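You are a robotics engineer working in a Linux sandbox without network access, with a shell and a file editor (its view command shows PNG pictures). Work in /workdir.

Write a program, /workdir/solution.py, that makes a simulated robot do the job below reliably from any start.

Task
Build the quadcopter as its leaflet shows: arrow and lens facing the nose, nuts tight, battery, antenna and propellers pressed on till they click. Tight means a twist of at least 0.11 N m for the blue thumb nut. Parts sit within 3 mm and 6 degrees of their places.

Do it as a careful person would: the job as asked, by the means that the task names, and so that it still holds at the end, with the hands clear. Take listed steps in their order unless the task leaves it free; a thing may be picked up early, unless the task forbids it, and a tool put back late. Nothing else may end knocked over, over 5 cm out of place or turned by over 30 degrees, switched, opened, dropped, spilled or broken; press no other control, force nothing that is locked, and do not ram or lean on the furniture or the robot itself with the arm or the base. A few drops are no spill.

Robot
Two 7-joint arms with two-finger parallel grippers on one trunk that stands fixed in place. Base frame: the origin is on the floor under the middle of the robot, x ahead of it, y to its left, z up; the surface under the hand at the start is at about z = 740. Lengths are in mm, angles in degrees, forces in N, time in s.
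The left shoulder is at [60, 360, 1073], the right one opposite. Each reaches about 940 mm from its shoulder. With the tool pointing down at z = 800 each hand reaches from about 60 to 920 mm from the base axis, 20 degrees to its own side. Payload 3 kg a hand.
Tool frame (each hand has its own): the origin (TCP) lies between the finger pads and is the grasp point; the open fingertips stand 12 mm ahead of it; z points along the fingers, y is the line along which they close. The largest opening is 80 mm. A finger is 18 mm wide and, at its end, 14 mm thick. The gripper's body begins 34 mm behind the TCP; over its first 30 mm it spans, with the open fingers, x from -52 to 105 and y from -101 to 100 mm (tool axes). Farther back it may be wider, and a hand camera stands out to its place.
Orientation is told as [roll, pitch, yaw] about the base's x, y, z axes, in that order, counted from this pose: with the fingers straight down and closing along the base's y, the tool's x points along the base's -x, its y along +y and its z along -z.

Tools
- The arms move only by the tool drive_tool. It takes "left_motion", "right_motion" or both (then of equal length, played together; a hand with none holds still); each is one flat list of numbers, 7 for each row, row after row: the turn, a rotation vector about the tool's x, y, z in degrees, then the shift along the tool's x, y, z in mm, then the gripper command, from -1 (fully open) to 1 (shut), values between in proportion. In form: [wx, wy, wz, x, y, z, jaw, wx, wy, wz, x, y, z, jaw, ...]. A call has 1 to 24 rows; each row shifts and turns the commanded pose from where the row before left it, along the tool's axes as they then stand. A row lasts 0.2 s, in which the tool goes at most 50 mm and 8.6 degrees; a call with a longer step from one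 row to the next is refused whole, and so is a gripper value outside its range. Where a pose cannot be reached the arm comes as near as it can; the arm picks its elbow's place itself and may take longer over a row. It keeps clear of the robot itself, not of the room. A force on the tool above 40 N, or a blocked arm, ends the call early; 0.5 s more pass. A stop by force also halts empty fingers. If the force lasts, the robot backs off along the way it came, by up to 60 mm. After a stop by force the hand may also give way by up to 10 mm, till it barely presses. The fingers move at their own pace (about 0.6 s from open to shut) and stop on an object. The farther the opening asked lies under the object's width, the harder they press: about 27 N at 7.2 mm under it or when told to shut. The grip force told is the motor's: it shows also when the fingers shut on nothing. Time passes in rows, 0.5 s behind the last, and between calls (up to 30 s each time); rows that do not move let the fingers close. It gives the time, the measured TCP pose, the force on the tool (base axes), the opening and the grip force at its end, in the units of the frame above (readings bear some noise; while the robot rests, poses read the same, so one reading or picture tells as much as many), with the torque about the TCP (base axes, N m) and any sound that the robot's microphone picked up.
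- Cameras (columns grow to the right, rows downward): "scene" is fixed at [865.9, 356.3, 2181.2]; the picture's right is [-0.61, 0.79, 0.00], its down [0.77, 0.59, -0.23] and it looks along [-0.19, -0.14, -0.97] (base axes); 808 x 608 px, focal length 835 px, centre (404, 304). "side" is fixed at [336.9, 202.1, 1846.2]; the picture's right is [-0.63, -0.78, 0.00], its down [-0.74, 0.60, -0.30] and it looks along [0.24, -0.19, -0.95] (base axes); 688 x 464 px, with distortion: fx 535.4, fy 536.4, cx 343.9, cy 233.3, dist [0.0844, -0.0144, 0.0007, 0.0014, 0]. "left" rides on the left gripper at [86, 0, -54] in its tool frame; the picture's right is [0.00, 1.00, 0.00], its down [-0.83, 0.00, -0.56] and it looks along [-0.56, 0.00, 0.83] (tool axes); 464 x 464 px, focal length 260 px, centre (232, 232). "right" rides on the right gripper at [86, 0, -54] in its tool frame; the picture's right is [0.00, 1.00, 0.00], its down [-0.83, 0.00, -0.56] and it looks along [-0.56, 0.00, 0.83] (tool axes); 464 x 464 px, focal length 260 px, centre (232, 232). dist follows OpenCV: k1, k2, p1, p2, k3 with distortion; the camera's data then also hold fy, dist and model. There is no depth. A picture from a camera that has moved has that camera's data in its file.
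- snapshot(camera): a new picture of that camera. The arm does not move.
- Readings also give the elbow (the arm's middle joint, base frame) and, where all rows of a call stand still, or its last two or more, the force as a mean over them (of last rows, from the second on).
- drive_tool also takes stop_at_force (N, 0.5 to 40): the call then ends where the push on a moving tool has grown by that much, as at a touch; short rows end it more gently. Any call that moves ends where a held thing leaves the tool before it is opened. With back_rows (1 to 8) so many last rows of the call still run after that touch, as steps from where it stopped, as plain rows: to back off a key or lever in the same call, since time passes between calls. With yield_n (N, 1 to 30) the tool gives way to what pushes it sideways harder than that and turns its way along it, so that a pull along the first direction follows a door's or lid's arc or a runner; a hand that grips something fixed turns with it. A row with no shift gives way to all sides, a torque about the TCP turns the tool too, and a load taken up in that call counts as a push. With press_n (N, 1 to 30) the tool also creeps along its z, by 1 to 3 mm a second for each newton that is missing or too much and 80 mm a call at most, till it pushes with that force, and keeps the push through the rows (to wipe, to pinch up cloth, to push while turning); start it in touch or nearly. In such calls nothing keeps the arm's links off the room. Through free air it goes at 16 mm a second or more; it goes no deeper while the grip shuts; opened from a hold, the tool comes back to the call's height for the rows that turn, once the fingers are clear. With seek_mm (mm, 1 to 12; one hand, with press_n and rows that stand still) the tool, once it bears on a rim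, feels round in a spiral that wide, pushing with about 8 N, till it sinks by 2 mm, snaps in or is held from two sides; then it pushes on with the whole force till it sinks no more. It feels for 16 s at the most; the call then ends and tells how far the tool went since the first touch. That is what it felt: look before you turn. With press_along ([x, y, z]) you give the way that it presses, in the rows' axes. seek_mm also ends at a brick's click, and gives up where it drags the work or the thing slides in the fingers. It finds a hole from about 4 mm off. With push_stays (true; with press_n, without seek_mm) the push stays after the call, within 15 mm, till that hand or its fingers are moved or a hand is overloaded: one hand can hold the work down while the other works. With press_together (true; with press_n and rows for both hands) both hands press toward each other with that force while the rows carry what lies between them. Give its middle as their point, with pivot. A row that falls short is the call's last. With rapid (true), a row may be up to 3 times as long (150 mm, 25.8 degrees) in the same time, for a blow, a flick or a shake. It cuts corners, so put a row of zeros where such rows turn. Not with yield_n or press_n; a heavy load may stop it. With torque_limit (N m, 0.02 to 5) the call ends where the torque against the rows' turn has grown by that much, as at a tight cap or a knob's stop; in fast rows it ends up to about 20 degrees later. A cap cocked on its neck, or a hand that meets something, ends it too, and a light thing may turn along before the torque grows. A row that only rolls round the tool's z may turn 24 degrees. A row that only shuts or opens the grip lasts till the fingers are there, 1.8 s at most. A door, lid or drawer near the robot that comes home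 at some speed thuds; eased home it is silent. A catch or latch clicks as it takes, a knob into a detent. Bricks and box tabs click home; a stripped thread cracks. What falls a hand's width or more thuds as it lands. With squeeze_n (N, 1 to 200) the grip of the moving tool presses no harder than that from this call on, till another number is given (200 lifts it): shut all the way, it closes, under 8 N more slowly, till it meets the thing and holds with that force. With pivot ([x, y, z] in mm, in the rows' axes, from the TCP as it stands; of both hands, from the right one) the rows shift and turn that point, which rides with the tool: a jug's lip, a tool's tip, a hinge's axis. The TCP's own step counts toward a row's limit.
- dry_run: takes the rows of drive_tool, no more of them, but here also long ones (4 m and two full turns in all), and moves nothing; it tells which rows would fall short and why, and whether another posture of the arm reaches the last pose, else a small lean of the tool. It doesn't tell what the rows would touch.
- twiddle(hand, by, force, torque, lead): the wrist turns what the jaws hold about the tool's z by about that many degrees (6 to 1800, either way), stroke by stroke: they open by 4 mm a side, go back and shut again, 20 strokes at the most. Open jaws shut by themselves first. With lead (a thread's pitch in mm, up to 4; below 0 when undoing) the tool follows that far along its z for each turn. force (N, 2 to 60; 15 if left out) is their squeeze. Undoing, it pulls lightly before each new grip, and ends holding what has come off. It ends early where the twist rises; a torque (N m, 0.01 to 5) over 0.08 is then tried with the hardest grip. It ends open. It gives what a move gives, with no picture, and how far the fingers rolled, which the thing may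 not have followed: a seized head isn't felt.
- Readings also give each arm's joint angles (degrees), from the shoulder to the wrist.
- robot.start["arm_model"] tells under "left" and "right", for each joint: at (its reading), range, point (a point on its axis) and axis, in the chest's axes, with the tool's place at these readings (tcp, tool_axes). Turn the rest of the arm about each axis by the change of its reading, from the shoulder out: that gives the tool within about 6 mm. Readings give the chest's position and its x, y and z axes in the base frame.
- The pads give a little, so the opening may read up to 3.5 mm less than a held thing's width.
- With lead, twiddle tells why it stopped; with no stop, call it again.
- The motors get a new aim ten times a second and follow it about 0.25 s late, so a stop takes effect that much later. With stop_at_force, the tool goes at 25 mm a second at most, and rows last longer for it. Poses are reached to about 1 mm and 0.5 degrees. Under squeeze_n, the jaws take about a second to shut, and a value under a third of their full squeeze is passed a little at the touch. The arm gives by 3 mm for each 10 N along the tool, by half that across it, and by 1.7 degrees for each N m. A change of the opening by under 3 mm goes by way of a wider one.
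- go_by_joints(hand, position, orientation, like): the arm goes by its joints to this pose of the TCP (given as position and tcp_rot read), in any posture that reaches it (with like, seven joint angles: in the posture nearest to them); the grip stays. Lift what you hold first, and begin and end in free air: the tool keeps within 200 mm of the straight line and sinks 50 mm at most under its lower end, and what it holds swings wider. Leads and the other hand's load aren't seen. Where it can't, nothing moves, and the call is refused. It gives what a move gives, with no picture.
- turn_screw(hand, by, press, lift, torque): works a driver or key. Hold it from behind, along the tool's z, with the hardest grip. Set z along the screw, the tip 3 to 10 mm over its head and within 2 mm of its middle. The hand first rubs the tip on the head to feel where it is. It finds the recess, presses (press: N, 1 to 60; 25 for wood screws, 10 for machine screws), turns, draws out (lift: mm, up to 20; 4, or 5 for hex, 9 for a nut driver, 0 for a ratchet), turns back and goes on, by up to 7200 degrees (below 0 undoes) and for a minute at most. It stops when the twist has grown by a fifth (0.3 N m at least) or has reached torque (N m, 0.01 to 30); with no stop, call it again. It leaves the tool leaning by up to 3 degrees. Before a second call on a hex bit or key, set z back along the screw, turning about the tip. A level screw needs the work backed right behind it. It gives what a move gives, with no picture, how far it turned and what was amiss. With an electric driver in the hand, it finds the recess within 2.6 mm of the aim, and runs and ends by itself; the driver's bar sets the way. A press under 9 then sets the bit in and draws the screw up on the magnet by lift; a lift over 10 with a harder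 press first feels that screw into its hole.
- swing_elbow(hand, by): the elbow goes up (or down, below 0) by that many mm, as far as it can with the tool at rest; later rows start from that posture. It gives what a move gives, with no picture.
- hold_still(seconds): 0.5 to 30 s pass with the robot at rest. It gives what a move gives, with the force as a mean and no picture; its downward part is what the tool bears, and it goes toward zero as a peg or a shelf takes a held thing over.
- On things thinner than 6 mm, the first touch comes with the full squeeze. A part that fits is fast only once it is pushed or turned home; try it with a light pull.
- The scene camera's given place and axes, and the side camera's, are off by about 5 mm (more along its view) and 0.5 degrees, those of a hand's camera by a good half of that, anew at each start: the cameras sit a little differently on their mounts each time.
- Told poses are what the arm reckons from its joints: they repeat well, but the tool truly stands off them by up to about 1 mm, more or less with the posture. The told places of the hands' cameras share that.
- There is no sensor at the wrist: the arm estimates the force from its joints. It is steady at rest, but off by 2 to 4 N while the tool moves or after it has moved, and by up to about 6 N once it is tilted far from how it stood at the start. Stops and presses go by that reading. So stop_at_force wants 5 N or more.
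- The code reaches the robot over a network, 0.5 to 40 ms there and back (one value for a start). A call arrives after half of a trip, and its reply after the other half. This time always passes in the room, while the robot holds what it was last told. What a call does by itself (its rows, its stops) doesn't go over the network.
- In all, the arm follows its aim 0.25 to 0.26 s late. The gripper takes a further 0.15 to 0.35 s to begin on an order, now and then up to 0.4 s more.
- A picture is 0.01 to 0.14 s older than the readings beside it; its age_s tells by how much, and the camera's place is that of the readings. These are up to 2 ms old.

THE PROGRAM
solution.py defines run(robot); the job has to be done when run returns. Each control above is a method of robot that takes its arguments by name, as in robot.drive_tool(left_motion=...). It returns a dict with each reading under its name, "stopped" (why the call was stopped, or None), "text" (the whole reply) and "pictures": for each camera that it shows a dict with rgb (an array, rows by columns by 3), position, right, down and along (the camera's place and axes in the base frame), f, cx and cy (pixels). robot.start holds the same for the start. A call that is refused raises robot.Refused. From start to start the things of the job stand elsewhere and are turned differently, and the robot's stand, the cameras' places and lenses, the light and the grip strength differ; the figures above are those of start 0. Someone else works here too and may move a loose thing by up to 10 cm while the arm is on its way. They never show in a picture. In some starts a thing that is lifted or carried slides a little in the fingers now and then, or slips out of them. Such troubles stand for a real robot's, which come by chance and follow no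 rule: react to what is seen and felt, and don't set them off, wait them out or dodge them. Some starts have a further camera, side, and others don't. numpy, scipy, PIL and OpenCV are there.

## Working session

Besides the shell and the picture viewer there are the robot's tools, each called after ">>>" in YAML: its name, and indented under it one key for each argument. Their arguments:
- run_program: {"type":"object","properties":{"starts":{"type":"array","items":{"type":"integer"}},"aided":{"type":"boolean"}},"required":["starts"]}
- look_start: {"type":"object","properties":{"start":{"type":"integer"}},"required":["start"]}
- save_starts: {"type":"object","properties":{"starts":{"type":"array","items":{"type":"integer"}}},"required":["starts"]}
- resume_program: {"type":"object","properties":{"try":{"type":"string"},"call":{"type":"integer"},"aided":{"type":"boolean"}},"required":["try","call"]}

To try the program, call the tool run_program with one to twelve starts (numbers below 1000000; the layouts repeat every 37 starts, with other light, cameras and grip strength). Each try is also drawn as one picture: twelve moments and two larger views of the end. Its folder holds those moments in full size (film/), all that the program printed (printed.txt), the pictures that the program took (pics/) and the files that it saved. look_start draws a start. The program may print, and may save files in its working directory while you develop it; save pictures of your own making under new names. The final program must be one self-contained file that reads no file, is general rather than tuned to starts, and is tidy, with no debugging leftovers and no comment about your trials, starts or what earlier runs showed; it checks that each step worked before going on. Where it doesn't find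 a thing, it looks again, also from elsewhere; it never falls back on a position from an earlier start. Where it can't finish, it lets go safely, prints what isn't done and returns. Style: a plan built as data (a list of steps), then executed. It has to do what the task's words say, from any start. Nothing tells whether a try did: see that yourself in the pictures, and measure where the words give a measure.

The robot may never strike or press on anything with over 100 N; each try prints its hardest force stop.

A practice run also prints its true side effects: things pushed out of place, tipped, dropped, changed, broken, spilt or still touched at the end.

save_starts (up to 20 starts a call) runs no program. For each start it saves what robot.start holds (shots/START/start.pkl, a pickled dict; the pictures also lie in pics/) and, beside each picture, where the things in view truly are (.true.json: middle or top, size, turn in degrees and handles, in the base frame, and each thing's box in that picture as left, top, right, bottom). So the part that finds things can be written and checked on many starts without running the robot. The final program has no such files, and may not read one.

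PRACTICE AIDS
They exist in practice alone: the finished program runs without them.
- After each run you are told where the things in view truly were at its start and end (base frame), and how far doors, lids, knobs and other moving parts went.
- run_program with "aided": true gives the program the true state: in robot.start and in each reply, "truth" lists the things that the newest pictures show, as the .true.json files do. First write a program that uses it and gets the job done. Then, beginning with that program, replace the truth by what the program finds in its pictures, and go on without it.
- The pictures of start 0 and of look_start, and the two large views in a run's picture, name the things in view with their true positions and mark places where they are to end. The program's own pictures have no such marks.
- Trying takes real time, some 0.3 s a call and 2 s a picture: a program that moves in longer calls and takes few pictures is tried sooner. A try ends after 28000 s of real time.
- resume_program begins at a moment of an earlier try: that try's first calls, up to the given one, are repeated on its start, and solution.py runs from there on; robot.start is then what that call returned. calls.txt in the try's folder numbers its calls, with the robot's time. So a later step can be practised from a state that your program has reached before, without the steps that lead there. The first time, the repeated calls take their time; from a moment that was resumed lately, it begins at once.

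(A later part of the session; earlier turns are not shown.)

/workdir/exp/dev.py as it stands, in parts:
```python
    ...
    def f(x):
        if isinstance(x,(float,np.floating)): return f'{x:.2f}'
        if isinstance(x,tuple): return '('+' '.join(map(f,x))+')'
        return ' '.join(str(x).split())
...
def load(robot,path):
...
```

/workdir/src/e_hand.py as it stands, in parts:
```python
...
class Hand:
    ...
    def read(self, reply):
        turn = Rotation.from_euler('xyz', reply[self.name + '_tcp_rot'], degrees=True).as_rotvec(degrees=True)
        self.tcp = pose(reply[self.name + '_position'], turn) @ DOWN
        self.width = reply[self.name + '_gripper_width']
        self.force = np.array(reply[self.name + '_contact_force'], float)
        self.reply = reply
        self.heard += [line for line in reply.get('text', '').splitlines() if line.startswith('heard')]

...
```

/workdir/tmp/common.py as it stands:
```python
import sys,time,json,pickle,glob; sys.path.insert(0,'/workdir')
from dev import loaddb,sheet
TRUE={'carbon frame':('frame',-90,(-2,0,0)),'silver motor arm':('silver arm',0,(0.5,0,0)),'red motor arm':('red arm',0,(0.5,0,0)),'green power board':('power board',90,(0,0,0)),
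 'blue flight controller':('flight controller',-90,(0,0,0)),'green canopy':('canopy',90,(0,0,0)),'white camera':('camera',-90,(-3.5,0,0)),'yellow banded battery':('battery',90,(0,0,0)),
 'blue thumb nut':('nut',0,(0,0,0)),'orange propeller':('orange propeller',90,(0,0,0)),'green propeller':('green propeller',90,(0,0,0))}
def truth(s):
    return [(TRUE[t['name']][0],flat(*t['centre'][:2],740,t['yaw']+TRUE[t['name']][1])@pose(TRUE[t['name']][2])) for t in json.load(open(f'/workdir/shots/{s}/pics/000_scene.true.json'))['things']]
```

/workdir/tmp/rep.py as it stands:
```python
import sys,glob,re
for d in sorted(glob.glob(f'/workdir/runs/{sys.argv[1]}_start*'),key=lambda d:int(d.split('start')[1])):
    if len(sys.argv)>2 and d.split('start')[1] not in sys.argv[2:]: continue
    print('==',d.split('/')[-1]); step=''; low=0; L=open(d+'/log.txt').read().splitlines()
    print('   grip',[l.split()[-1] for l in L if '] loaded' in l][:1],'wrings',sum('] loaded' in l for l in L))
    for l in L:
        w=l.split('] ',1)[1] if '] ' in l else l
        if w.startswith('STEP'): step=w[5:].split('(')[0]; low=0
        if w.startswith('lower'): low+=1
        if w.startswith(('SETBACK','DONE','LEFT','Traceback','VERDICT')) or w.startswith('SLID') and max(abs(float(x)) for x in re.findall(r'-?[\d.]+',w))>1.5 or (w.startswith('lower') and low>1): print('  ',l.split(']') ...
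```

>>> run_program:
  starts: [1,7,21,25,18,16]
  aided: true

```text
start 1: the program ran to its end; ended at 1043 s after 659 calls; force stops 0; side effects: none; picture: runs/038_start1/film.png
truly, at the start (base frame, mm): carbon frame middle [719.0, 160.0, 766.0], turned -70.0 degrees; red motor arm middle [779.0, 279.0, 760.0], turned -19.0 degrees; silver motor arm middle [588.0, 396.0, 760.0], turned 9.0 degrees; red motor arm middle [583.0, 453.0, 760.0], turned -2.0 degrees; silver motor arm middle [568.0, 280.0, 760.0], turned -90.0 degrees; green power board middle [735.0, 402.0, 748.0], turned 19.0 degrees; blue flight controller middle [842.0, 460.0, 744.0], turned -119.0 degrees; white camera middle [745.0, -186.0, 754.0], turned 150.0 degrees; green canopy middle [737.0, 537.0, 750.0], turned -106.0 degrees; orange propeller middle [616.0, -78.0, 745.0], turned -74.0 degrees; green propeller middle [685.0, 53.0, 745.0], turned 91.0 degrees; orange propeller middle [898.0, -267.0, 745.0], turned 58.0 degrees; green propeller middle [604.0, -15.0, 745.0], turned -90.0 degrees; blue thumb nut middle [802.0, 34.0, 746.0], turned -177.0 degrees; blue thumb nut middle [670.0, -202.0, 746.0], turned 147.0 degrees; yellow banded battery middle [774.0, -98.0, 753.0], turned 110.0 degrees
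truly, at the end (base frame, mm): carbon frame middle [450.0, 48.0, 766.0], turned -57.0 degrees; red motor arm middle [379.0, 65.0, 760.0], turned 169.0 degrees; silver motor arm middle [467.0, 122.0, 760.0], turned 79.0 degrees; red motor arm middle [525.0, 35.0, 760.0], turned -10.0 degrees; silver motor arm middle [437.0, -23.0, 760.0], turned -101.0 degrees; green power board middle [452.0, 50.0, 760.0], turned -57.0 degrees; blue flight controller middle [452.0, 50.0, 764.0], turned -57.0 degrees; white camera middle [389.0, 9.0, 758.0], turned -58.0 degrees; green canopy middle [452.0, 50.0, 770.0], turned 123.0 degrees; orange propeller middle [334.0, 73.0, 777.0], turned -11.0 degrees; green propeller middle [475.0, 167.0, 777.0], turned 79.0 degrees; orange propeller middle [570.0, 27.0, 777.0], turned -10.0 degrees; green propeller middle [429.0, -68.0, 777.0], turned 79.0 degrees; blue thumb nut middle [489.0, 73.0, 781.0], turned -24.0 degrees; blue thumb nut middle [415.0, 26.0, 781.0], turned 48.0 degrees; yellow banded battery middle [452.0, 50.0, 788.0], turned 122.0 degrees
DONE []
VERDICT ['antenna:unseen']

start 7: the program ran to its end; ended at 1057 s after 669 calls; force stops 0; side effects: none; picture: runs/038_start7/film.png
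truly, at the start (base frame, mm): carbon frame middle [572.0, -148.0, 766.0], turned -114.0 degrees; red motor arm middle [546.0, 93.0, 760.0], turned -30.0 degrees; silver motor arm middle [550.0, 228.0, 760.0], turned -37.0 degrees; red motor arm middle [711.0, 193.0, 760.0], turned 98.0 degrees; silver motor arm middle [455.0, -18.0, 760.0], turned -177.0 degrees; green power board middle [688.0, 13.0, 748.0], turned 173.0 degrees; blue flight controller middle [689.0, 373.0, 744.0], turned 178.0 degrees; white camera middle [568.0, -515.0, 754.0], turned 3.0 degrees; green canopy middle [897.0, 198.0, 750.0], turned -45.0 degrees; orange propeller middle [733.0, -319.0, 745.0], turned 150.0 degrees; green propeller middle [727.0, -175.0, 745.0], turned -172.0 degrees; orange propeller middle [560.0, -258.0, 745.0], turned -88.0 degrees; green propeller middle [657.0, -537.0, 745.0], turned 86.0 degrees; blue thumb nut middle [426.0, -275.0, 746.0], turned 159.0 degrees; blue thumb nut middle [640.0, -377.0, 746.0], turned 94.0 degrees; yellow banded battery middle [848.0, -467.0, 753.0], turned 74.0 degrees
truly, at the end (base frame, mm): carbon frame middle [472.0, -48.0, 766.0], turned -132.0 degrees; red motor arm middle [468.0, 25.0, 760.0], turned 95.0 degrees; silver motor arm middle [547.0, -45.0, 760.0], turned 4.0 degrees; red motor arm middle [478.0, -123.0, 760.0], turned -86.0 degrees; silver motor arm middle [399.0, -54.0, 760.0], turned -175.0 degrees; green power board middle [474.0, -49.0, 760.0], turned -132.0 degrees; blue flight controller middle [473.0, -49.0, 764.0], turned -132.0 degrees; white camera middle [418.0, 1.0, 758.0], turned -132.0 degrees; green canopy middle [474.0, -49.0, 770.0], turned 48.0 degrees; orange propeller middle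 [481.0, -169.0, 777.0], turned 95.0 degrees; green propeller middle [354.0, -58.0, 777.0], turned -175.0 degrees; orange propeller middle [465.0, 70.0, 777.0], turned -85.0 degrees; green propeller middle [593.0, -42.0, 777.0], turned -176.0 degrees; blue thumb nut middle [441.0, -20.0, 781.0], turned 87.0 degrees; blue thumb nut middle [506.0, -79.0, 781.0], turned -26.0 degrees; yellow banded battery middle [474.0, -49.0, 788.0], turned -132.0 degrees
DONE []
VERDICT ['antenna:unseen']

start 21: the program ran to its end; ended at 1113 s after 712 calls; force stops 0; side effects: none; picture: runs/038_start21/film.png
truly, at the start (base frame, mm): carbon frame middle [616.0, -69.0, 766.0], turned -90.0 degrees; red motor arm middle [627.0, 66.0, 760.0], turned 105.0 degrees; silver motor arm middle [565.0, 171.0, 760.0], turned 5.0 degrees; red motor arm middle [725.0, 395.0, 760.0], turned -12.0 degrees; silver motor arm middle [756.0, -79.0, 760.0], turned 91.0 degrees; green power board middle [707.0, 109.0, 748.0], turned -2.0 degrees; blue flight controller middle [524.0, 278.0, 744.0], turned 99.0 degrees; white camera middle [808.0, -362.0, 754.0], turned -173.0 degrees; green canopy middle [770.0, 262.0, 750.0], turned -165.0 degrees; orange propeller middle [648.0, -215.0, 745.0], turned 180.0 degrees; green propeller middle [452.0, -48.0, 745.0], turned -46.0 degrees; orange propeller middle [910.0, -319.0, 745.0], turned -90.0 degrees; green propeller middle [429.0, -407.0, 745.0], turned 124.0 degrees; blue thumb nut middle [664.0, -322.0, 746.0], turned 160.0 degrees; blue thumb nut middle [753.0, -303.0, 746.0], turned 44.0 degrees; yellow banded battery middle [582.0, -259.0, 753.0], turned 47.0 degrees
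truly, at the end (base frame, mm): carbon frame middle [446.0, -3.0, 766.0], turned -119.0 degrees; red motor arm middle [428.0, 67.0, 760.0], turned 106.0 degrees; silver motor arm middle [377.0, -26.0, 760.0], turned -162.0 degrees; red motor arm middle [469.0, -75.0, 760.0], turned -73.0 degrees; silver motor arm middle [520.0, 16.0, 760.0], turned 16.0 degrees; green power board middle [448.0, -4.0, 760.0], turned 61.0 degrees; blue flight controller middle [448.0, -4.0, 764.0], turned -119.0 degrees; white camera middle [383.0, 32.0, 758.0], turned -119.0 degrees; green canopy middle [448.0, -4.0, 770.0], turned -119.0 degrees; orange propeller middle [415.0, 111.0, 777.0], turned 106.0 degrees; green propeller middle [334.0, -40.0, 777.0], turned 18.0 degrees; orange propeller middle [482.0, -119.0, 777.0], turned 107.0 degrees; green propeller middle [563.0, 29.0, 777.0], turned -164.0 degrees; blue thumb nut middle [410.0, 17.0, 781.0], turned 72.0 degrees; blue thumb nut middle [487.0, -25.0, 781.0], turned -91.0 degrees; yellow banded battery middle [448.0, -4.0, 788.0], turned 61.0 degrees
Setback: a finger came down on something beside the red arm
DONE []
VERDICT ['antenna:unseen']

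start 25: the program ran to its end; ended at 1329 s after 812 calls; force stops 0; side effects: none; picture: runs/038_start25/film.png
truly, at the start (base frame, mm): carbon frame middle [471.0, -38.0, 766.0], turned 6.0 degrees; red motor arm middle [650.0, 263.0, 760.0], turned 57.0 degrees; silver motor arm middle [797.0, 381.0, 760.0], turned 8.0 degrees; red motor arm middle [383.0, 253.0, 760.0], turned 29.0 degrees; silver motor arm middle [481.0, 149.0, 760.0], turned -85.0 degrees; green power board middle [598.0, -56.0, 748.0], turned 10.0 degrees; blue flight controller middle [569.0, 140.0, 744.0], turned 174.0 degrees; white camera middle [473.0, -508.0, 754.0], turned -169.0 degrees; green canopy middle [830.0, 266.0, 750.0], turned 74.0 degrees; orange propeller middle [604.0, -157.0, 745.0], turned -77.0 degrees; green propeller middle [448.0, -218.0, 745.0], turned 20.0 degrees; orange propeller middle [476.0, -371.0, 745.0], turned 57.0 degrees; green propeller middle [641.0, -312.0, 745.0], turned -154.0 degrees; blue thumb nut middle [731.0, -186.0, 746.0], turned -149.0 degrees; blue thumb nut middle [717.0, -492.0, 746.0], turned -126.0 degrees; yellow banded battery middle [932.0, -317.0, 753.0], turned 51.0 degrees
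truly, at the end (base frame, mm): carbon frame middle [401.0, -2.0, 766.0], turned -46.0 degrees; red motor arm middle [476.0, -2.0, 760.0], turned 0.0 degrees; silver motor arm middle [404.0, 73.0, 760.0], turned 88.0 degrees; red motor arm middle [328.0, 0.0, 760.0], turned -180.0 degrees; silver motor arm middle [401.0, -75.0, 760.0], turned -90.0 degrees; green power board middle [402.0, -1.0, 760.0], turned -46.0 degrees; blue flight controller middle [402.0, -1.0, 764.0], turned -46.0 degrees; white camera middle [348.0, -53.0, 758.0], turned -46.0 degrees; green canopy middle [402.0, -1.0, 770.0], turned -46.0 degrees; orange propeller middle [282.0, -1.0, 777.0], turned 0.0 degrees; green propeller middle [401.0, -121.0, 777.0], turned -90.0 degrees; orange propeller middle [522.0, -2.0, 777.0], turned -180.0 degrees; green propeller middle [405.0, 119.0, 777.0], turned -92.0 degrees; blue thumb nut middle [370.0, -31.0, 781.0], turned -137.0 degrees; blue thumb nut middle [434.0, 30.0, 781.0], turned 146.0 degrees; yellow banded battery middle [402.0, -1.0, 788.0], turned -46.0 degrees
Setback: the silver arm is not where it was
Setback: the left hand fell short of its goal
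Setback: a finger came down on something beside the battery
Setback: a finger came down on something beside the battery
Setback: a finger came down on something beside the battery
DONE []
VERDICT ['antenna:unseen']

start 18: the program ran to its end; ended at 1233 s after 773 calls; force stops 0; side effects: none; picture: runs/038_start18/film.png
truly, at the start (base frame, mm): carbon frame middle [626.0, 32.0, 766.0], turned -90.0 degrees; red motor arm middle [426.0, 395.0, 760.0], turned 63.0 degrees; silver motor arm middle [684.0, 319.0, 760.0], turned 39.0 degrees; red motor arm middle [613.0, 462.0, 760.0], turned 177.0 degrees; silver motor arm middle [537.0, 194.0, 760.0], turned -21.0 degrees; green power board middle [710.0, 192.0, 748.0], turned 132.0 degrees; blue flight controller middle [718.0, 436.0, 744.0], turned -106.0 degrees; white camera middle [492.0, -271.0, 754.0], turned -63.0 degrees; green canopy middle [931.0, 365.0, 750.0], turned 153.0 degrees; orange propeller middle [448.0, 76.0, 745.0], turned -12.0 degrees; green propeller middle [587.0, -90.0, 745.0], turned -138.0 degrees; orange propeller middle [707.0, -130.0, 745.0], turned 115.0 degrees; green propeller middle [402.0, -166.0, 745.0], turned 86.0 degrees; blue thumb nut middle [688.0, 105.0, 746.0], turned 57.0 degrees; blue thumb nut middle [550.0, -268.0, 746.0], turned -12.0 degrees; yellow banded battery middle [476.0, -32.0, 753.0], turned 2.0 degrees
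truly, at the end (base frame, mm): carbon frame middle [443.0, 18.0, 766.0], turned -128.0 degrees; red motor arm middle [434.0, 90.0, 760.0], turned 99.0 degrees; silver motor arm middle [518.0, 26.0, 760.0], turned 8.0 degrees; red motor arm middle [454.0, -57.0, 760.0], turned -82.0 degrees; silver motor arm middle [371.0, 6.0, 760.0], turned -171.0 degrees; green power board middle [445.0, 17.0, 760.0], turned -128.0 degrees; blue flight controller middle [445.0, 17.0, 764.0], turned -128.0 degrees; white camera middle [386.0, 63.0, 758.0], turned -128.0 degrees; green canopy middle [445.0, 17.0, 770.0], turned -128.0 degrees; orange propeller middle [427.0, 135.0, 777.0], turned 99.0 degrees; green propeller middle [563.0, 32.0, 777.0], turned -172.0 degrees; orange propeller middle [460.0, -102.0, 777.0], turned 98.0 degrees; green propeller middle [326.0, -1.0, 777.0], turned -171.0 degrees; blue thumb nut middle [410.0, 44.0, 781.0], turned -86.0 degrees; blue thumb nut middle [479.0, -11.0, 781.0], turned -133.0 degrees; yellow banded battery middle [445.0, 17.0, 788.0], turned 52.0 degrees
Setback: the right hand was stopped on its way: stopped in row 9 (right hand): the held thing left the tool; the commanded pose is now the measured one
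Setback: the battery is not where it was
Setback: the left hand fell short of its goal
Setback: the silver arm slipped out
DONE []
VERDICT ['antenna:unseen']

start 16: the program ran to its end; ended at 662 s after 416 calls; force stops 0; side effects: none; picture: runs/038_start16/film.png
truly, at the start (base frame, mm): carbon frame middle [662.0, -66.0, 766.0], turned -90.0 degrees; red motor arm middle [568.0, 136.0, 760.0], turned 38.0 degrees; silver motor arm middle [397.0, -45.0, 760.0], turned 92.0 degrees; red motor arm middle [601.0, 309.0, 760.0], turned 136.0 degrees; silver motor arm middle [584.0, 25.0, 760.0], turned -178.0 degrees; green power board middle [722.0, 56.0, 748.0], turned -75.0 degrees; blue flight controller middle [899.0, 197.0, 744.0], turned -72.0 degrees; white camera middle [676.0, -216.0, 754.0], turned 65.0 degrees; green canopy middle [721.0, 295.0, 750.0], turned 21.0 degrees; orange propeller middle [668.0, -312.0, 745.0], turned 89.0 degrees; green propeller middle [653.0, -168.0, 745.0], turned 89.0 degrees; orange propeller middle [419.0, -295.0, 745.0], turned -76.0 degrees; green propeller middle [492.0, -419.0, 745.0], turned -99.0 degrees; blue thumb nut middle [799.0, -469.0, 746.0], turned 119.0 degrees; blue thumb nut middle [543.0, -251.0, 746.0], turned 62.0 degrees; yellow banded battery middle [882.0, -336.0, 753.0], turned -15.0 degrees
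truly, at the end (base frame, mm): carbon frame middle [510.0, 108.0, 766.0], turned -50.0 degrees; red motor arm middle [398.0, -33.0, 759.0], turned 136.0 degrees; silver motor arm middle [398.0, -45.0, 760.0], turned 91.0 degrees; red motor arm middle [437.0, 116.0, 760.0], turned 175.0 degrees; silver motor arm middle [504.0, 36.0, 760.0], turned -95.0 degrees; green power board middle [722.0, 56.0, 748.0], turned -75.0 degrees; blue flight controller middle [899.0, 197.0, 744.0], turned -72.0 degrees; white camera middle [676.0, -216.0, 754.0], turned 65.0 degrees; green canopy middle [721.0, 295.0, 750.0], turned 21.0 degrees; orange propeller middle [668.0, -312.0, 745.0], turned 89.0 degrees; green propeller middle [653.0, -168.0, 745.0], turned 89.0 degrees; orange propeller middle [419.0, -295.0, 745.0], turned -76.0 degrees; green propeller middle [492.0, -419.0, 745.0], turned -99.0 degrees; blue thumb nut middle [799.0, -469.0, 746.0], turned 119.0 degrees; blue thumb nut middle [543.0, -251.0, 746.0], turned 62.0 degrees; yellow banded battery middle [882.0, -336.0, 753.0], turned -15.0 degrees
Setback: the left hand was stopped on its way: stopped in row 10 (left hand): the held thing left the tool; the commanded pose is now the measured one
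Setback: no red arm is to be seen
Setback: no red arm is to be seen
Setback: no red arm is to be seen
Setback: no red arm is to be seen
Setback: no red arm is to be seen
Setback: no red arm is to be seen
Setback: no red arm is to be seen
LEFT ['rear left arm']
VERDICT ['red motor:[-148.7   13.2    0. ] -180 tilt 0', 'silver motor:[ -14.  -147.5    0. ] -180 tilt 0', 'board:[210.5 -53.3 -12. ] -25 tilt 0', 'controller:[387.5  87.7 -20. ] -22 tilt 0', 'camera:[ 221.7 -277.3   -4. ] 115 tilt 0', 'canopy:[209.5 185.7 -20. ] 71 tilt 0', 'orange prop:[  27.  -414.7  -32. ] 0 tilt 0', 'orange prop:[  36.9 -410.8  -32. ] 0 tilt 0', 'green prop:[ 151.9 -157.7  -32. ] 0 tilt 0', 'green prop:[ 131.  -396.8  -32. ] 0 tilt 0', 'nut:[  65.2 -332.   -35. ] 0 tilt 0', 'nut:[  -2.2 -388.6  -35. ] 0 tilt 0', 'battery:[ 370.5 -445.3  -35. ] 35 tilt 0', 'antenna:unseen']
```

```bash
cd /workdir; python tmp/rep.py 038; grep -h SHORT runs/038*/log.txt | cut -c1-420; sed -n '/STEP lay rear left/,$p' runs/038_start16/log.txt | cut -c1-200 | head -24
```

```text
== 038_start1
   grip ['39.70'] wrings 6
   [138 222s] lay rear right arm  | lower [-0.36 -0.56 0.5 0.06 -0.09 0.29] [-1.1 0.3 4.9] False []
   [214 329s] lay camera  | lower [0.12 0.21 8.26 0.09 0.02 0.14] [-1.6 0.2 1.8] True []
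   [224 342s] lay camera  | lower [ 0.79 0.13 0.01 -0.11 0.2 -0.02] [-1.2 -0.7 7. ] False []
   [658 1043s] withdraw  | DONE []
   [659 1043s] withdraw  | VERDICT ['antenna:unseen']
== 038_start7
   grip ['39.10'] wrings 6
   [94 174s] lay front right arm  | lower [ 0.26 -0. 5. -0.06 0.18 -0.12] [1.3 0. 0.9] True []
   [95 176s] lay front right arm  | lower [ 0.07 0. -0.39 -0.06 0.08 -0.12] [ 0.4 -0.1 1.8] False []
   [536 878s] click antenna  | SLID [-1.1 0.03 0.71 -0.52 2.15 0. ]
   [668 1057s] withdraw  | DONE []
   [669 1057s] withdraw  | VERDICT ['antenna:unseen']
== 038_start16
   grip [] wrings 0
   [85 151s] lay front right arm  | SETBACK the left hand was stopped on its way: stopped in row 10 (left hand): the held thing left the tool; the commanded pose is now the measured one
   [134 230s] lay front right arm  | lower [0.45 0.2 5.15 0.07 0.33 0.05] [-1.3 0. 1.5] True []
   [135 232s] lay front right arm  | lower [-0.38 -0.1 -0.13 0.07 0.13 -0.05] [-1.8 0. 6.1] False []
   [188 288s] lay rear left arm  | SETBACK no red arm is to be seen
   [213 324s] lay rear left arm  | SETBACK no red arm is to be seen
   [263 410s] lay rear left arm  | SETBACK no red arm is to be seen
   [288 448s] lay rear left arm  | SETBACK no red arm is to be seen
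   [338 524s] lay rear left arm  | SETBACK no red arm is to be seen
   [363 561s] lay rear left arm  | SETBACK no red arm is to be seen
   [413 638s] lay rear left arm  | SETBACK no red arm is to be seen
   [415 662s] withdraw  | LEFT ['rear left arm']
   [416 662s] withdraw  | VERDICT ['red motor:[-148.7 13.2 0. ] -180 tilt 0', 'silver motor:[ -14. -147.5 0. ] -180 tilt 0', 'board:[210.5 -53.3 -12. ] -25 tilt 0', 'controller
== 038_start18
   grip ['41.10'] wrings 6
   [50 105s] lay_out frame  | SETBACK the right hand was stopped on its way: stopped in row 9 (right hand): the held thing left the tool; the commanded pose is now the measured one
   [86 165s] lay_out frame  | SETBACK the battery is not where it was
   [239 395s] lay rear left arm  | SETBACK the left hand fell short of its goal
   [282 457s] lay rear right arm  | SETBACK the silver arm slipped out
   [359 566s] lay flight controller  | lower [-0.51 0. 0.51 -0.12 0.22 0.19] [-3.7 0.6 6.3] False []
   [393 612s] lay camera  | lower [-0.09 -0.2 0.55 0.03 0.14 -0.12] [-1.9 -1.7 5.1] False []
   [772 1233s] withdraw  | DONE []
   [773 1233s] withdraw  | VERDICT ['antenna:unseen']
== 038_start21
   grip ['42.30'] wrings 6
   [92 157s] lay front right arm  | lower [-0.17 -0.06 6.17 0.01 -0.08 0.26] [ 0.2 -0.1 0.6] True []
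   [93 160s] lay front right arm  | lower [-0.15 0. 0.27 -0.09 -0.08 0.36] [-0.7 1.1 6.2] False []
   [128 206s] lay rear left arm  | SETBACK a finger came down on something beside the red arm
   [711 1113s] withdraw  | DONE []
   [712 1113s] withdraw  | VERDICT ['antenna:unseen']
== 038_start25
   grip ['34.40'] wrings 6
   [84 151s] lay front left arm  | SETBACK the silver arm is not where it was
   [139 237s] lay rear right arm  | SETBACK the left hand fell short of its goal
   [477 810s] click battery  | SETBACK a finger came down on something beside the battery
   [537 890s] click battery  | SETBACK a finger came down on something beside the battery
   [572 948s] click battery  | SETBACK a finger came down on something beside the battery
   [811 1329s] withdraw  | DONE []
   [812 1329s] withdraw  | VERDICT ['antenna:unseen']
[237 384s] SHORT left hand out of reach, approached as far as the arm can: row 5 (row 5: joint 3, 7 at its end (1 is at the shoulder); short by 5.0 mm and 3.0 degrees) | left joints allow a turn about the tool's z of: [0.0, -360.0] [-119.5, -24.1, 163.6, 124.5, 12.9, 33.2, -208.3] [459.45 -47.21 800.56 0.65 0.95 105.55]
[137 231s] SHORT left hand out of reach, approached as far as the arm can: row 5 (row 5: the arm is stretched; short by 10.0 mm and 0.0 degrees) | left joints allow a turn about the tool's z of: [220.0, -110.0] [-1.7, 67.8, -1.5, 26.5, 2.4, 95.4, 5.3] [597.38 240.04 777.35 -0.13 9.97 0.03]
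[162 267s] STEP lay rear left arm (cpu 74 wall 384)
[188 288s] search drone True 1 [(0.55, array([512., 109.]))]
[188 288s] search red arm True 1 [(0.17, array([388., -44.])), (0.13, array([414., -59.]))]
[188 288s] search red arm True 3 [(0.17, array([388., -44.])), (0.13, array([414., -59.]))]
[188 288s] search silver arm True 1 [(0.4, array([398., -45.])), (0.13, array([386., 638.]))]
[188 288s] search canopy True 1 [(0.62, array([722., 295.])), (0.06, array([ 493., -426.]))]
[188 288s] search power board True 1 [(0.54, array([723., 56.])), (0.08, array([ 716., -568.]))]
[188 288s] search battery True 1 [(0.56, array([ 884., -337.])), (0.16, array([ 890., -362.]))]
[188 288s] search orange propeller True 1 [(0.76, array([ 420., -296.])), (0.68, array([ 669., -313.]))]
[188 288s] search green propeller True 1 [(0.83, array([ 493., -420.])), (0.79, array([ 654., -169.])), (0.08, array([ 645., -194.]))]
[188 288s] search flight controller True 1 [(0.45, array([900., 197.])), (0.16, array([405., 608.]))]
[188 288s] search antenna True 1 [(0.67, array([446., -72.])), (0.15, array([369., 8.]))]
[188 288s] search nut True 1 [(0.85, array([ 544., -252.])), (0.78, array([ 801., -470.])), (0.23, array([433., 599.]))]
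[188 288s] search camera True 1 [(0.69, array([ 673., -215.])), (0.44, array([391., 595.]))]
[188 288s] SETBACK no red arm is to be seen
[213 324s] search drone True 1 [(0.55, array([512., 108.]))]
[213 324s] search red arm True 1 [(0.16, array([389., -44.])), (0.11, array([ 548., -635.]))]
[213 324s] search red arm True 3 [(0.16, array([389., -44.])), (0.11, array([ 548., -635.]))]
[213 324s] search silver arm True 1 [(0.35, array([398., -45.])), (0.14, array([383., 632.]))]
[213 324s] search silver arm True 3 [(0.35, array([398., -45.])), (0.14, array([383., 632.]))]
[213 324s] search canopy True 1 [(0.7, array([722., 295.])), (0.06, array([ 497., -429.]))]
[213 324s] search power board True 1 [(0.48, array([723., 56.])), (0.06, array([ 720., -569.]))]
[213 324s] search battery True 1 [(0.66, array([ 884., -337.])), (0.16, array([ 894., -360.]))]
[213 324s] search orange propeller True 1 [(0.75, array([ 419., -296.])), (0.69, array([ 669., -313.]))]
```

View /workdir/runs/038_start16/film.png

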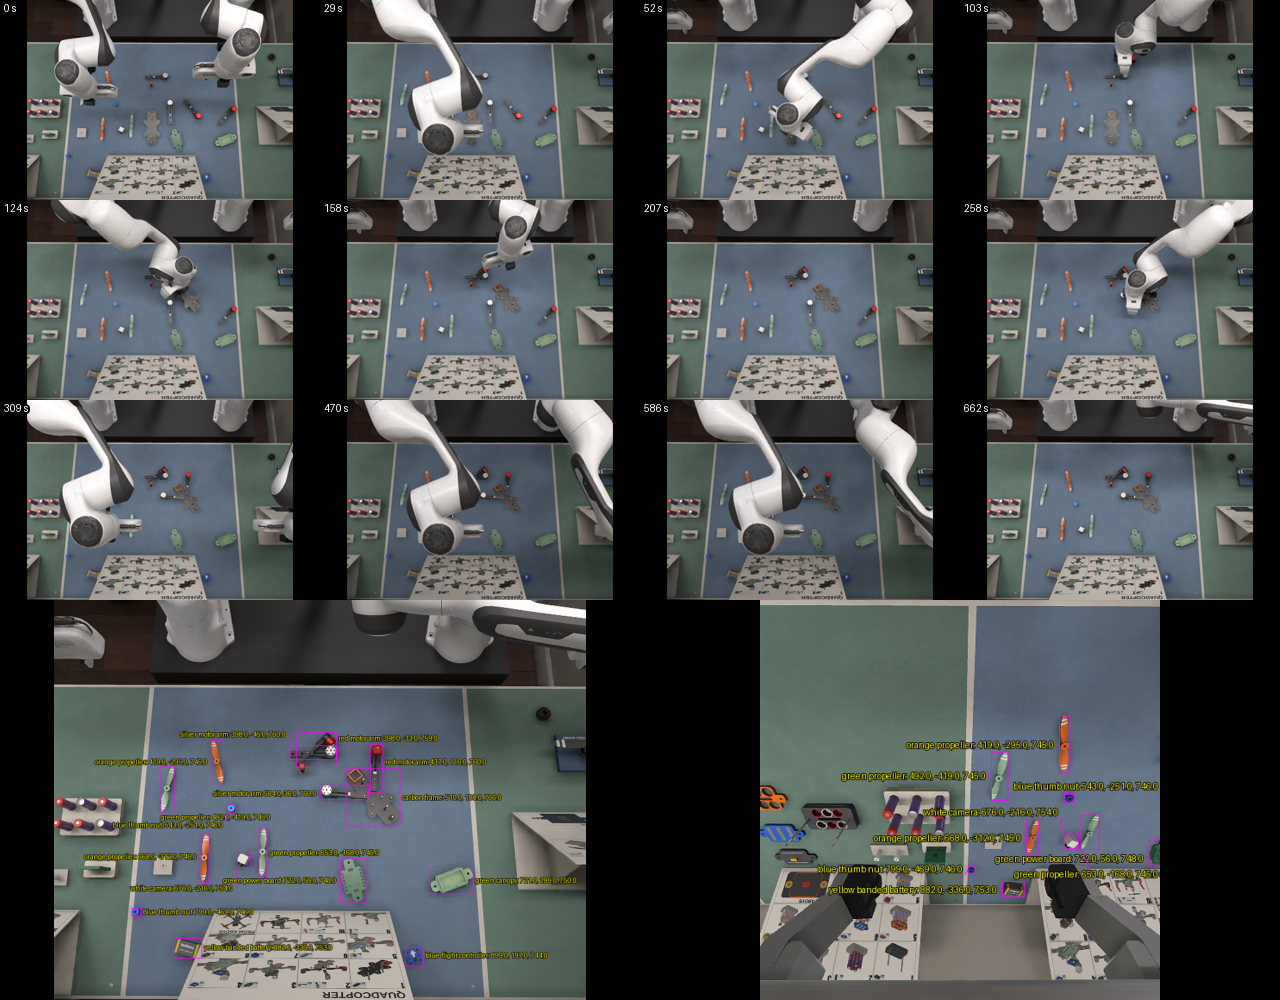

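```bash
cd /workdir && sed -n '/^\[7[0-9] /,/^\[9[0-9] /p' runs/038_start16/log.txt | cut -c1-170 | tail -12; echo; awk -F'[][ ]' '$2>=39 && $2<=100' runs/038_start18/log.txt | grep -v -E "search .* 1 .*(True|False)" | grep -v "^\[\(39\|7[5-9]\) .*search" | cut -c1-170; echo;  awk -F'[][ ]' '$2>=268 && $2<=300' runs/038_start18/log.txt | cut -c1-170 | head -24
```

```text
[74 131s] SAVED frame
[74 131s] STEP lay front right arm (cpu 46 wall 207)
[74 131s] fetch red arm [299.98 -0.28] 1.75 1.16 (0.59 left)
[77 141s] sight red arm [-0.08 0.3 -0.16 0.03 0. 0.04] 0.73 0.73
[79 142s] sight red arm [ 0.23 -0.09 0.08 0.02 0.09 -0.03] 0.73 0.75
[81 146s] down [ 0.1 -0.09 0.18 -0.34 0.12 0.31] [-3.2 -1.2 2.3] None
[82 147s] shut 14.30 14.50 [-2.6 -1.2 2.1]
[83 147s] held [ 0.29 0.14 0.31 0.02 0.09 -0.04] 0.69 [ -5.22 -0.05 13.91 -0.34 0.57 179.73]
[85 151s] SETBACK the left hand was stopped on its way: stopped in row 10 (left hand): the held thing left the tool; the commanded pose is now the measured one
[88 154s] search red arm True 1 [(0.16, array([399., -44.])), (0.12, array([385., -35.]))]
[88 154s] search red arm True 3 [(0.18, array([380., -47.])), (0.16, array([399., -44.]))]
[90 158s] search red arm True 1 [(0.11, array([388., -35.])), (0.06, array([418., -54.]))]

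[39 56s] [('frame', array([628., 31.])), ('red arm', array([612., 461.])), ('red arm', array([426., 395.])), ('silver arm', array([684., 318.])), ('silver arm', array([53
[39 56s] SAVED bench
[39 56s] STEP lay_out frame (cpu 40 wall 139)
[39 56s] site [ 440. 20. 740. -0. -0. -130.] left [ 71.2 -0. 17.5 0. -0. 180. ] 1.57
[39 56s] shift battery right [-0. 0. 19.5 0. -0. 0. ] 0.00 0.07
[42 92s] sight battery [ 1.4 0.03 0.22 0. -0.02 -1.51] 0.81 0.81
[44 93s] sight battery [-0.19 0.18 0.54 0. -0.12 -0.06] 0.84 0.87
[46 96s] down [-0.85 -0.23 0.06 -0.2 0.03 -0.01] [-0.1 0.3 0.7] None
[47 98s] shut 29.70 30 [0.1 0.4 0.4]
[48 98s] held [-0.19 0.11 0.12 0.06 -0.12 0.34] 0.73 [ 1.08 -0.33 19.32 0.14 0.15 -0.73]
[49 99s] place battery (4.68 [ 540. -180. 740. 0. 0. 30.] [ 541.1 -179.75 759.32 0.1 0.18 29.27]) 365
[50 105s] SETBACK the right hand was stopped on its way: stopped in row 9 (right hand): the held thing left the tool; the commanded pose is now the measured one
[53 108s] search battery True 1 [(0.69, array([493., -69.])), (0.19, array([514., -75.]))]
[79 128s] site [440. 20. 740. 0. 0. 150.] left [ 71.2 -0. 17.5 0. -0. 180. ] 1.57
[79 128s] shift battery right [-0. -0. 16. 0. -0. 90.] 0.00 3.83
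[82 159s] sight battery [-0.6 0.3 0.17 0.09 -0.01 0.07] 0.90 0.90
[84 160s] sight battery [ 0. -0. 0.01 -0. -0. -0. ] 0.40 0.00
[86 165s] search battery True 1 [(0.5, array([425., -52.])), (0.28, array([414., -96.]))]
[86 165s] SETBACK the battery is not where it was

[271 443s] drone [ 0.23 -0.34 -0.03 0.01 -0.08 0.05] 0.71 [0.81 0.91 0.59 0.74]
[271 443s] RESULT rear left arm [-0.24 -0.39 0.09 0.03 -0.13 -0.49] 0.74 398
[271 443s] SAVED rear left arm
[271 443s] STEP lay rear right arm (cpu 110 wall 632)
[271 443s] fetch silver arm [684.29 318.35] 1.70 1.09 (0.61 left)
[273 446s] sight silver arm [ 0.66 -0.22 0.1 0.02 -0.04 -0.25] 0.60 0.61
[275 448s] sight silver arm [ 0.19 0.09 0.37 -0.02 -0.06 -0.01] 0.65 0.69
[277 451s] down [ 0.1 0.49 -0.43 0.1 0.1 0.23] [ 0.8 -0.7 0.6] None
[278 453s] shut 13.90 14.50 [ 1.1 -0.5 0.8]
[279 453s] held [-0.03 -0.4 0.04 0.25 -0.22 0.24] 0.71 [ -4.82 -0.01 14.71 0.18 0.4 179.53]
[282 457s] SETBACK the silver arm slipped out
[285 463s] search silver arm True 1 [(0.62, array([580., 157.]))]
[285 463s] fetch silver arm [580.31 156.69] 1.63 1.09 (0.55 left)
[287 467s] sight silver arm [-0.29 -0.09 -0.05 0.01 -0.06 -0.01] 0.65 0.65
[289 469s] sight silver arm [ 0.09 0.14 0.67 0.02 -0.1 -0.04] 0.66 0.70
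[291 472s] down [ 0.1 0.44 -0.1 0.07 -0.17 0.09] [-0.6 -0.9 1.3] None
[292 474s] shut 13.90 14.50 [-0.3 -0.5 1.6]
[293 474s] held [-0.2 -0.34 -0.19 -0.08 0.02 0.04] 0.72 [ -4.74 0.02 14.59 -0.09 0.39 179.97]
[296 477s] load [ 0. -0.02 0.01 -0.02 0.01 -0.01] 0.92 0.07 463
[296 477s] drone [ 0.14 0.35 -0.1 -0.03 0.15 -0.2 ] 0.67 [0.65 0.7 0.45 0.76]
[298 479s] load [ 0.01 -0.01 0. -0.02 0.01 -0.03] 0.86 0.10 463
[298 479s] drone [-0. -0.13 0.26 -0.01 0.06 0.04] 0.63 [0.68 0.64 0.46 0.71]
[299 480s] line [ 0.37 -0.41 0.16 0.08 -0.41 0.11]
[300 482s] line [ 0.32 -0.3 0.13 -0.22 -0.01 0.11]
```

```bash
cd /workdir && awk -F'[][ ]' '$2>=118 && $2<=165' runs/038_start21/log.txt | grep -v search | cut -c1-170; echo; awk -F'[][ ]' '$2>=465 && $2<=650' runs/038_start25/log.txt | grep -v -E "search|sight" | cut -c1-170 | head -40; cat > tmp/t38.py <<'EOF'
exec(open('/workdir/tmp/lib.py').read())
for d in sorted(glob.glob('/workdir/runs/038*')):
    R=[pickle.load(open(f,'rb')) for f in sorted(glob.glob(d+'/state_*.pkl'),key=lambda f:int(f.split('_')[-1][:-4]))]
    for i,n in enumerate(('left','right')): print(d[-7:],n[0],[round(st['hands'][i]['reply'][n+'_joint angles'][2]) for st in R])
EOF
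python tmp/t38.py
```

```text
[118 192s] load [-0.47 0.04 0.37 -0.1 0.41 0.1 ] 0.79 0.46 401
[118 192s] SLID [ 0.37 0.05 -0.4 0.09 0.41 -0.1 ]
[122 196s] drone [-0.03 -0.13 -0.11 -0.12 0.02 -0.1 ] 0.69 [0.58 0.71 0.77]
[122 196s] RESULT front left arm [-0.27 0.15 -0.11 0.01 0.03 0.15] 0.77 410
[122 196s] SAVED front left arm
[122 196s] STEP lay rear left arm (cpu 49 wall 285)
[122 196s] fetch red arm [725.68 394.12] 2043.83 0.93 (2041.68 left)
[122 196s] shift red arm left [ 45. 0. 26. -0. -0. -90.] 0.00 5.12
[124 202s] sight red arm [-0.1 1.7 0.06 -0.01 -0.02 0.21] 0.74 0.74
[126 204s] sight red arm [-0.02 0.11 0.31 0. -0.05 0.03] 0.75 0.76
[127 205s] down [ -6.1 9.99 -59.46 -1.43 0.7 0.71] [-0.4 -1.7 1.8] stopped in row 4 (left hand): the arm was blocked (hand on something outside); the commanded pose is no
[128 206s] SETBACK a finger came down on something beside the red arm
[154 228s] fetch red arm [725.97 395.9 ] 68.21 0.76 (66.23 left)
[154 228s] shift red arm left [-3.61 0. 15.07 0. 10. 0. ] 0.00 2.92
[157 255s] sight red arm [ 0.04 -0.39 -0.09 0.02 0.07 -0.12] 0.66 0.68
[159 256s] sight red arm [ 0.07 -0.24 0.3 0.01 -0.05 0.06] 0.70 0.74
[161 260s] down [-0.57 0.79 0.15 -0.04 -0.05 0.34] [ 0.2 -0.1 1. ] None
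[162 261s] shut 14.10 14.50 [-0.1 -0.3 1. ]
[163 261s] held [ 0.28 0.85 0.18 0.27 -0.1 -0.72] 0.71 [-3.32 -0.04 14.74 -0.32 10.15 0.35]
[164 262s] place red arm (3.27 [480. 200. 740. 0. 0. -30.] [477.1 201.63 754.74 2.35 10. -29.57]) 12

[465 777s] down [ 0.43 0.89 0.29 -0.14 -0.09 -0.1 ] [-0.5 -0.3 0. ] None
[466 780s] pushed [ -4.41 -50.11 0.8 ] [ 1.5 -0.1 0.6] None
[470 792s] RESULT [-12.34 3.15 -0.47 -0.03 -0.03 12.96]
[470 792s] push battery right [ 934.24 -343.02 754.73 -68.88 0. 166.3 ] 80 [-43.02 -61.44 0. ] [ 3.19 57.27 0. 0. 0. 41.76] 22.60
[476 809s] down [ 1.57 -0.46 -26.77 0.19 -0.21 0.17] [-0.4 0.9 -0.5] stopped in row 3 (right hand): the force on the tool changed by as much as was asked; the commanded p
[477 810s] SETBACK a finger came down on something beside the battery
[529 862s] fetch battery [ 943.91 -328.66] inf 0.81 None
[529 862s] push battery right [ 938.25 -344.9 754.73 -68.88 0. 166.3 ] 80 [-43.02 -61.44 0. ] [ 1.08 59.63 0. 0. 0. 42.38] 56.60
[536 889s] down [ 0.13 -0.2 -27.79 -0.06 0.2 0.19] [ 0.6 0.5 -1.4] stopped in row 4 (right hand): the force on the tool changed by as much as was asked; the commanded pos
[537 890s] SETBACK a finger came down on something beside the battery
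[564 916s] fetch battery [ 942.66 -329.45] inf 0.81 None
[564 916s] push battery right [ 937. -345.67 754.73 -68.88 0. 166.3 ] 80 [-43.02 -61.44 0. ] [ 0.84 58.9 -0.54 -0.02 -0. 43.25] 31.49
[571 947s] down [ 1.07 -1.64 -28.7 0.12 0. -0.01] [ 0.1 0.4 -2.6] stopped in row 3 (right hand): the force on the tool changed by as much as was asked; the commanded pose
[572 948s] SETBACK a finger came down on something beside the battery
[624 1004s] fetch battery [ 951.28 -330.87] inf 0.81 None
[624 1004s] push battery right [ 937.78 -341.68 754.73 -68.88 0. 166.3 ] 80 [-28.68 -40.96 0. ] [-4.07 26.35 0. 0. 0. 32.11] 87.66
[632 1034s] down [-0.57 -0.17 -0.3 -0.14 0.08 -0.1 ] [-1.3 0.8 -0.9] None
[633 1037s] pushed [-29.12 -41.32 -0.09] [-0.7 1.5 -1.4] None
[637 1048s] RESULT [ -10.55 19.57 -0.68 0.04 -0.05 -138.54]
[637 1048s] push battery right [ 933.9 -362.03 754.73 -65.31 5.71 157.68] 80 [-13.02 -73.86 0. ] [-20.93 -57.16 0. 0. 0. -0.9 ] 31.38
[644 1066s] down [-0.53 0.32 -0.35 -0.19 -0.25 -0.03] [-1. 1. -0.9] None
[645 1070s] pushed [-13.97 -72.9 0.78] [-0.6 0.3 -1.7] None
[649 1082s] RESULT [ -4.35 -54.4 -0.61 0.01 0.05 19.06]
[649 1082s] push battery right [ 936.81 -397.99 754.73 65.31 5.71 -157.68] 80 [-53.03 53.03 0. ] [ -9.76 45.15 0. 0. 0. -47.02] 26.68
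_start1 l [41, -5, 32, 19, 6, 19, 28, -6, -36, 15, -3, 53, 27, 35, 33, 38, 2, 42, 28, 28, 28, 118, 103, 17]
_start1 r [-10, -10, -10, -10, -10, -10, -10, -10, 43, 37, 110, 19, 19, 19, 19, 19, 48, 12, 53, 66, 51, 136, 136, 136]
start16 l [37, 9, 23, 35, 74, 48]
start16 r [2, 38, 6, 6, -9, -24]
start18 l [44, 107, 126, 138, 21, 31, 10, 9, -19, 71, 62, 136, 136, 136, 136, 136, 136, 136, 70, 133, 133, 133, 133, 133]
start18 r [-2, -12, -12, -12, -12, -12, -12, -12, 5, -33, -33, -45, -18, -22, -26, -24, -27, -24, -30, 20, -2, 11, -8, -37]
start21 l [41, 19, 40, 54, 141, 136, 54, 69, 136, 64, 133, 133, 133, 133, 133, 133, 133, 133, 133, 133, 133, 133, 133, 133]
start21 r [3, 25, -17, -17, -18, 13, -15, -15, 7, -8, -19, -28, -4, -13, -17, -16, -21, -19, -40, -32, -26, -15, -49, -46]
start25 l [50, 24, 24, 11, 33, 18, -1, -8, -40, -19, -28, -28, -28, -28, -28, -28, -10, -10, -10, -10, -10, -10, -10, -10]
start25 r [3, 13, 41, 126, 30, 30, 132, 16, 61, 133, 29, 18, 47, 54, 48, 55, 56, 50, 68, 61, 61, 68, 60, 0]
_start7 l [43, 19, 6, -15, 28, 10, -18, 16, -13, -6, -31, -31, -31, -31, -31, -31, -31, -31, -31, -31, -31, -31, -31, -31]
_start7 r [8, 62, 136, 62, 133, 133, 75, 133, 75, 134, 24, 17, 45, 45, 42, 45, 45, 42, 23, 48, 21, 32, 16, -20]
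```

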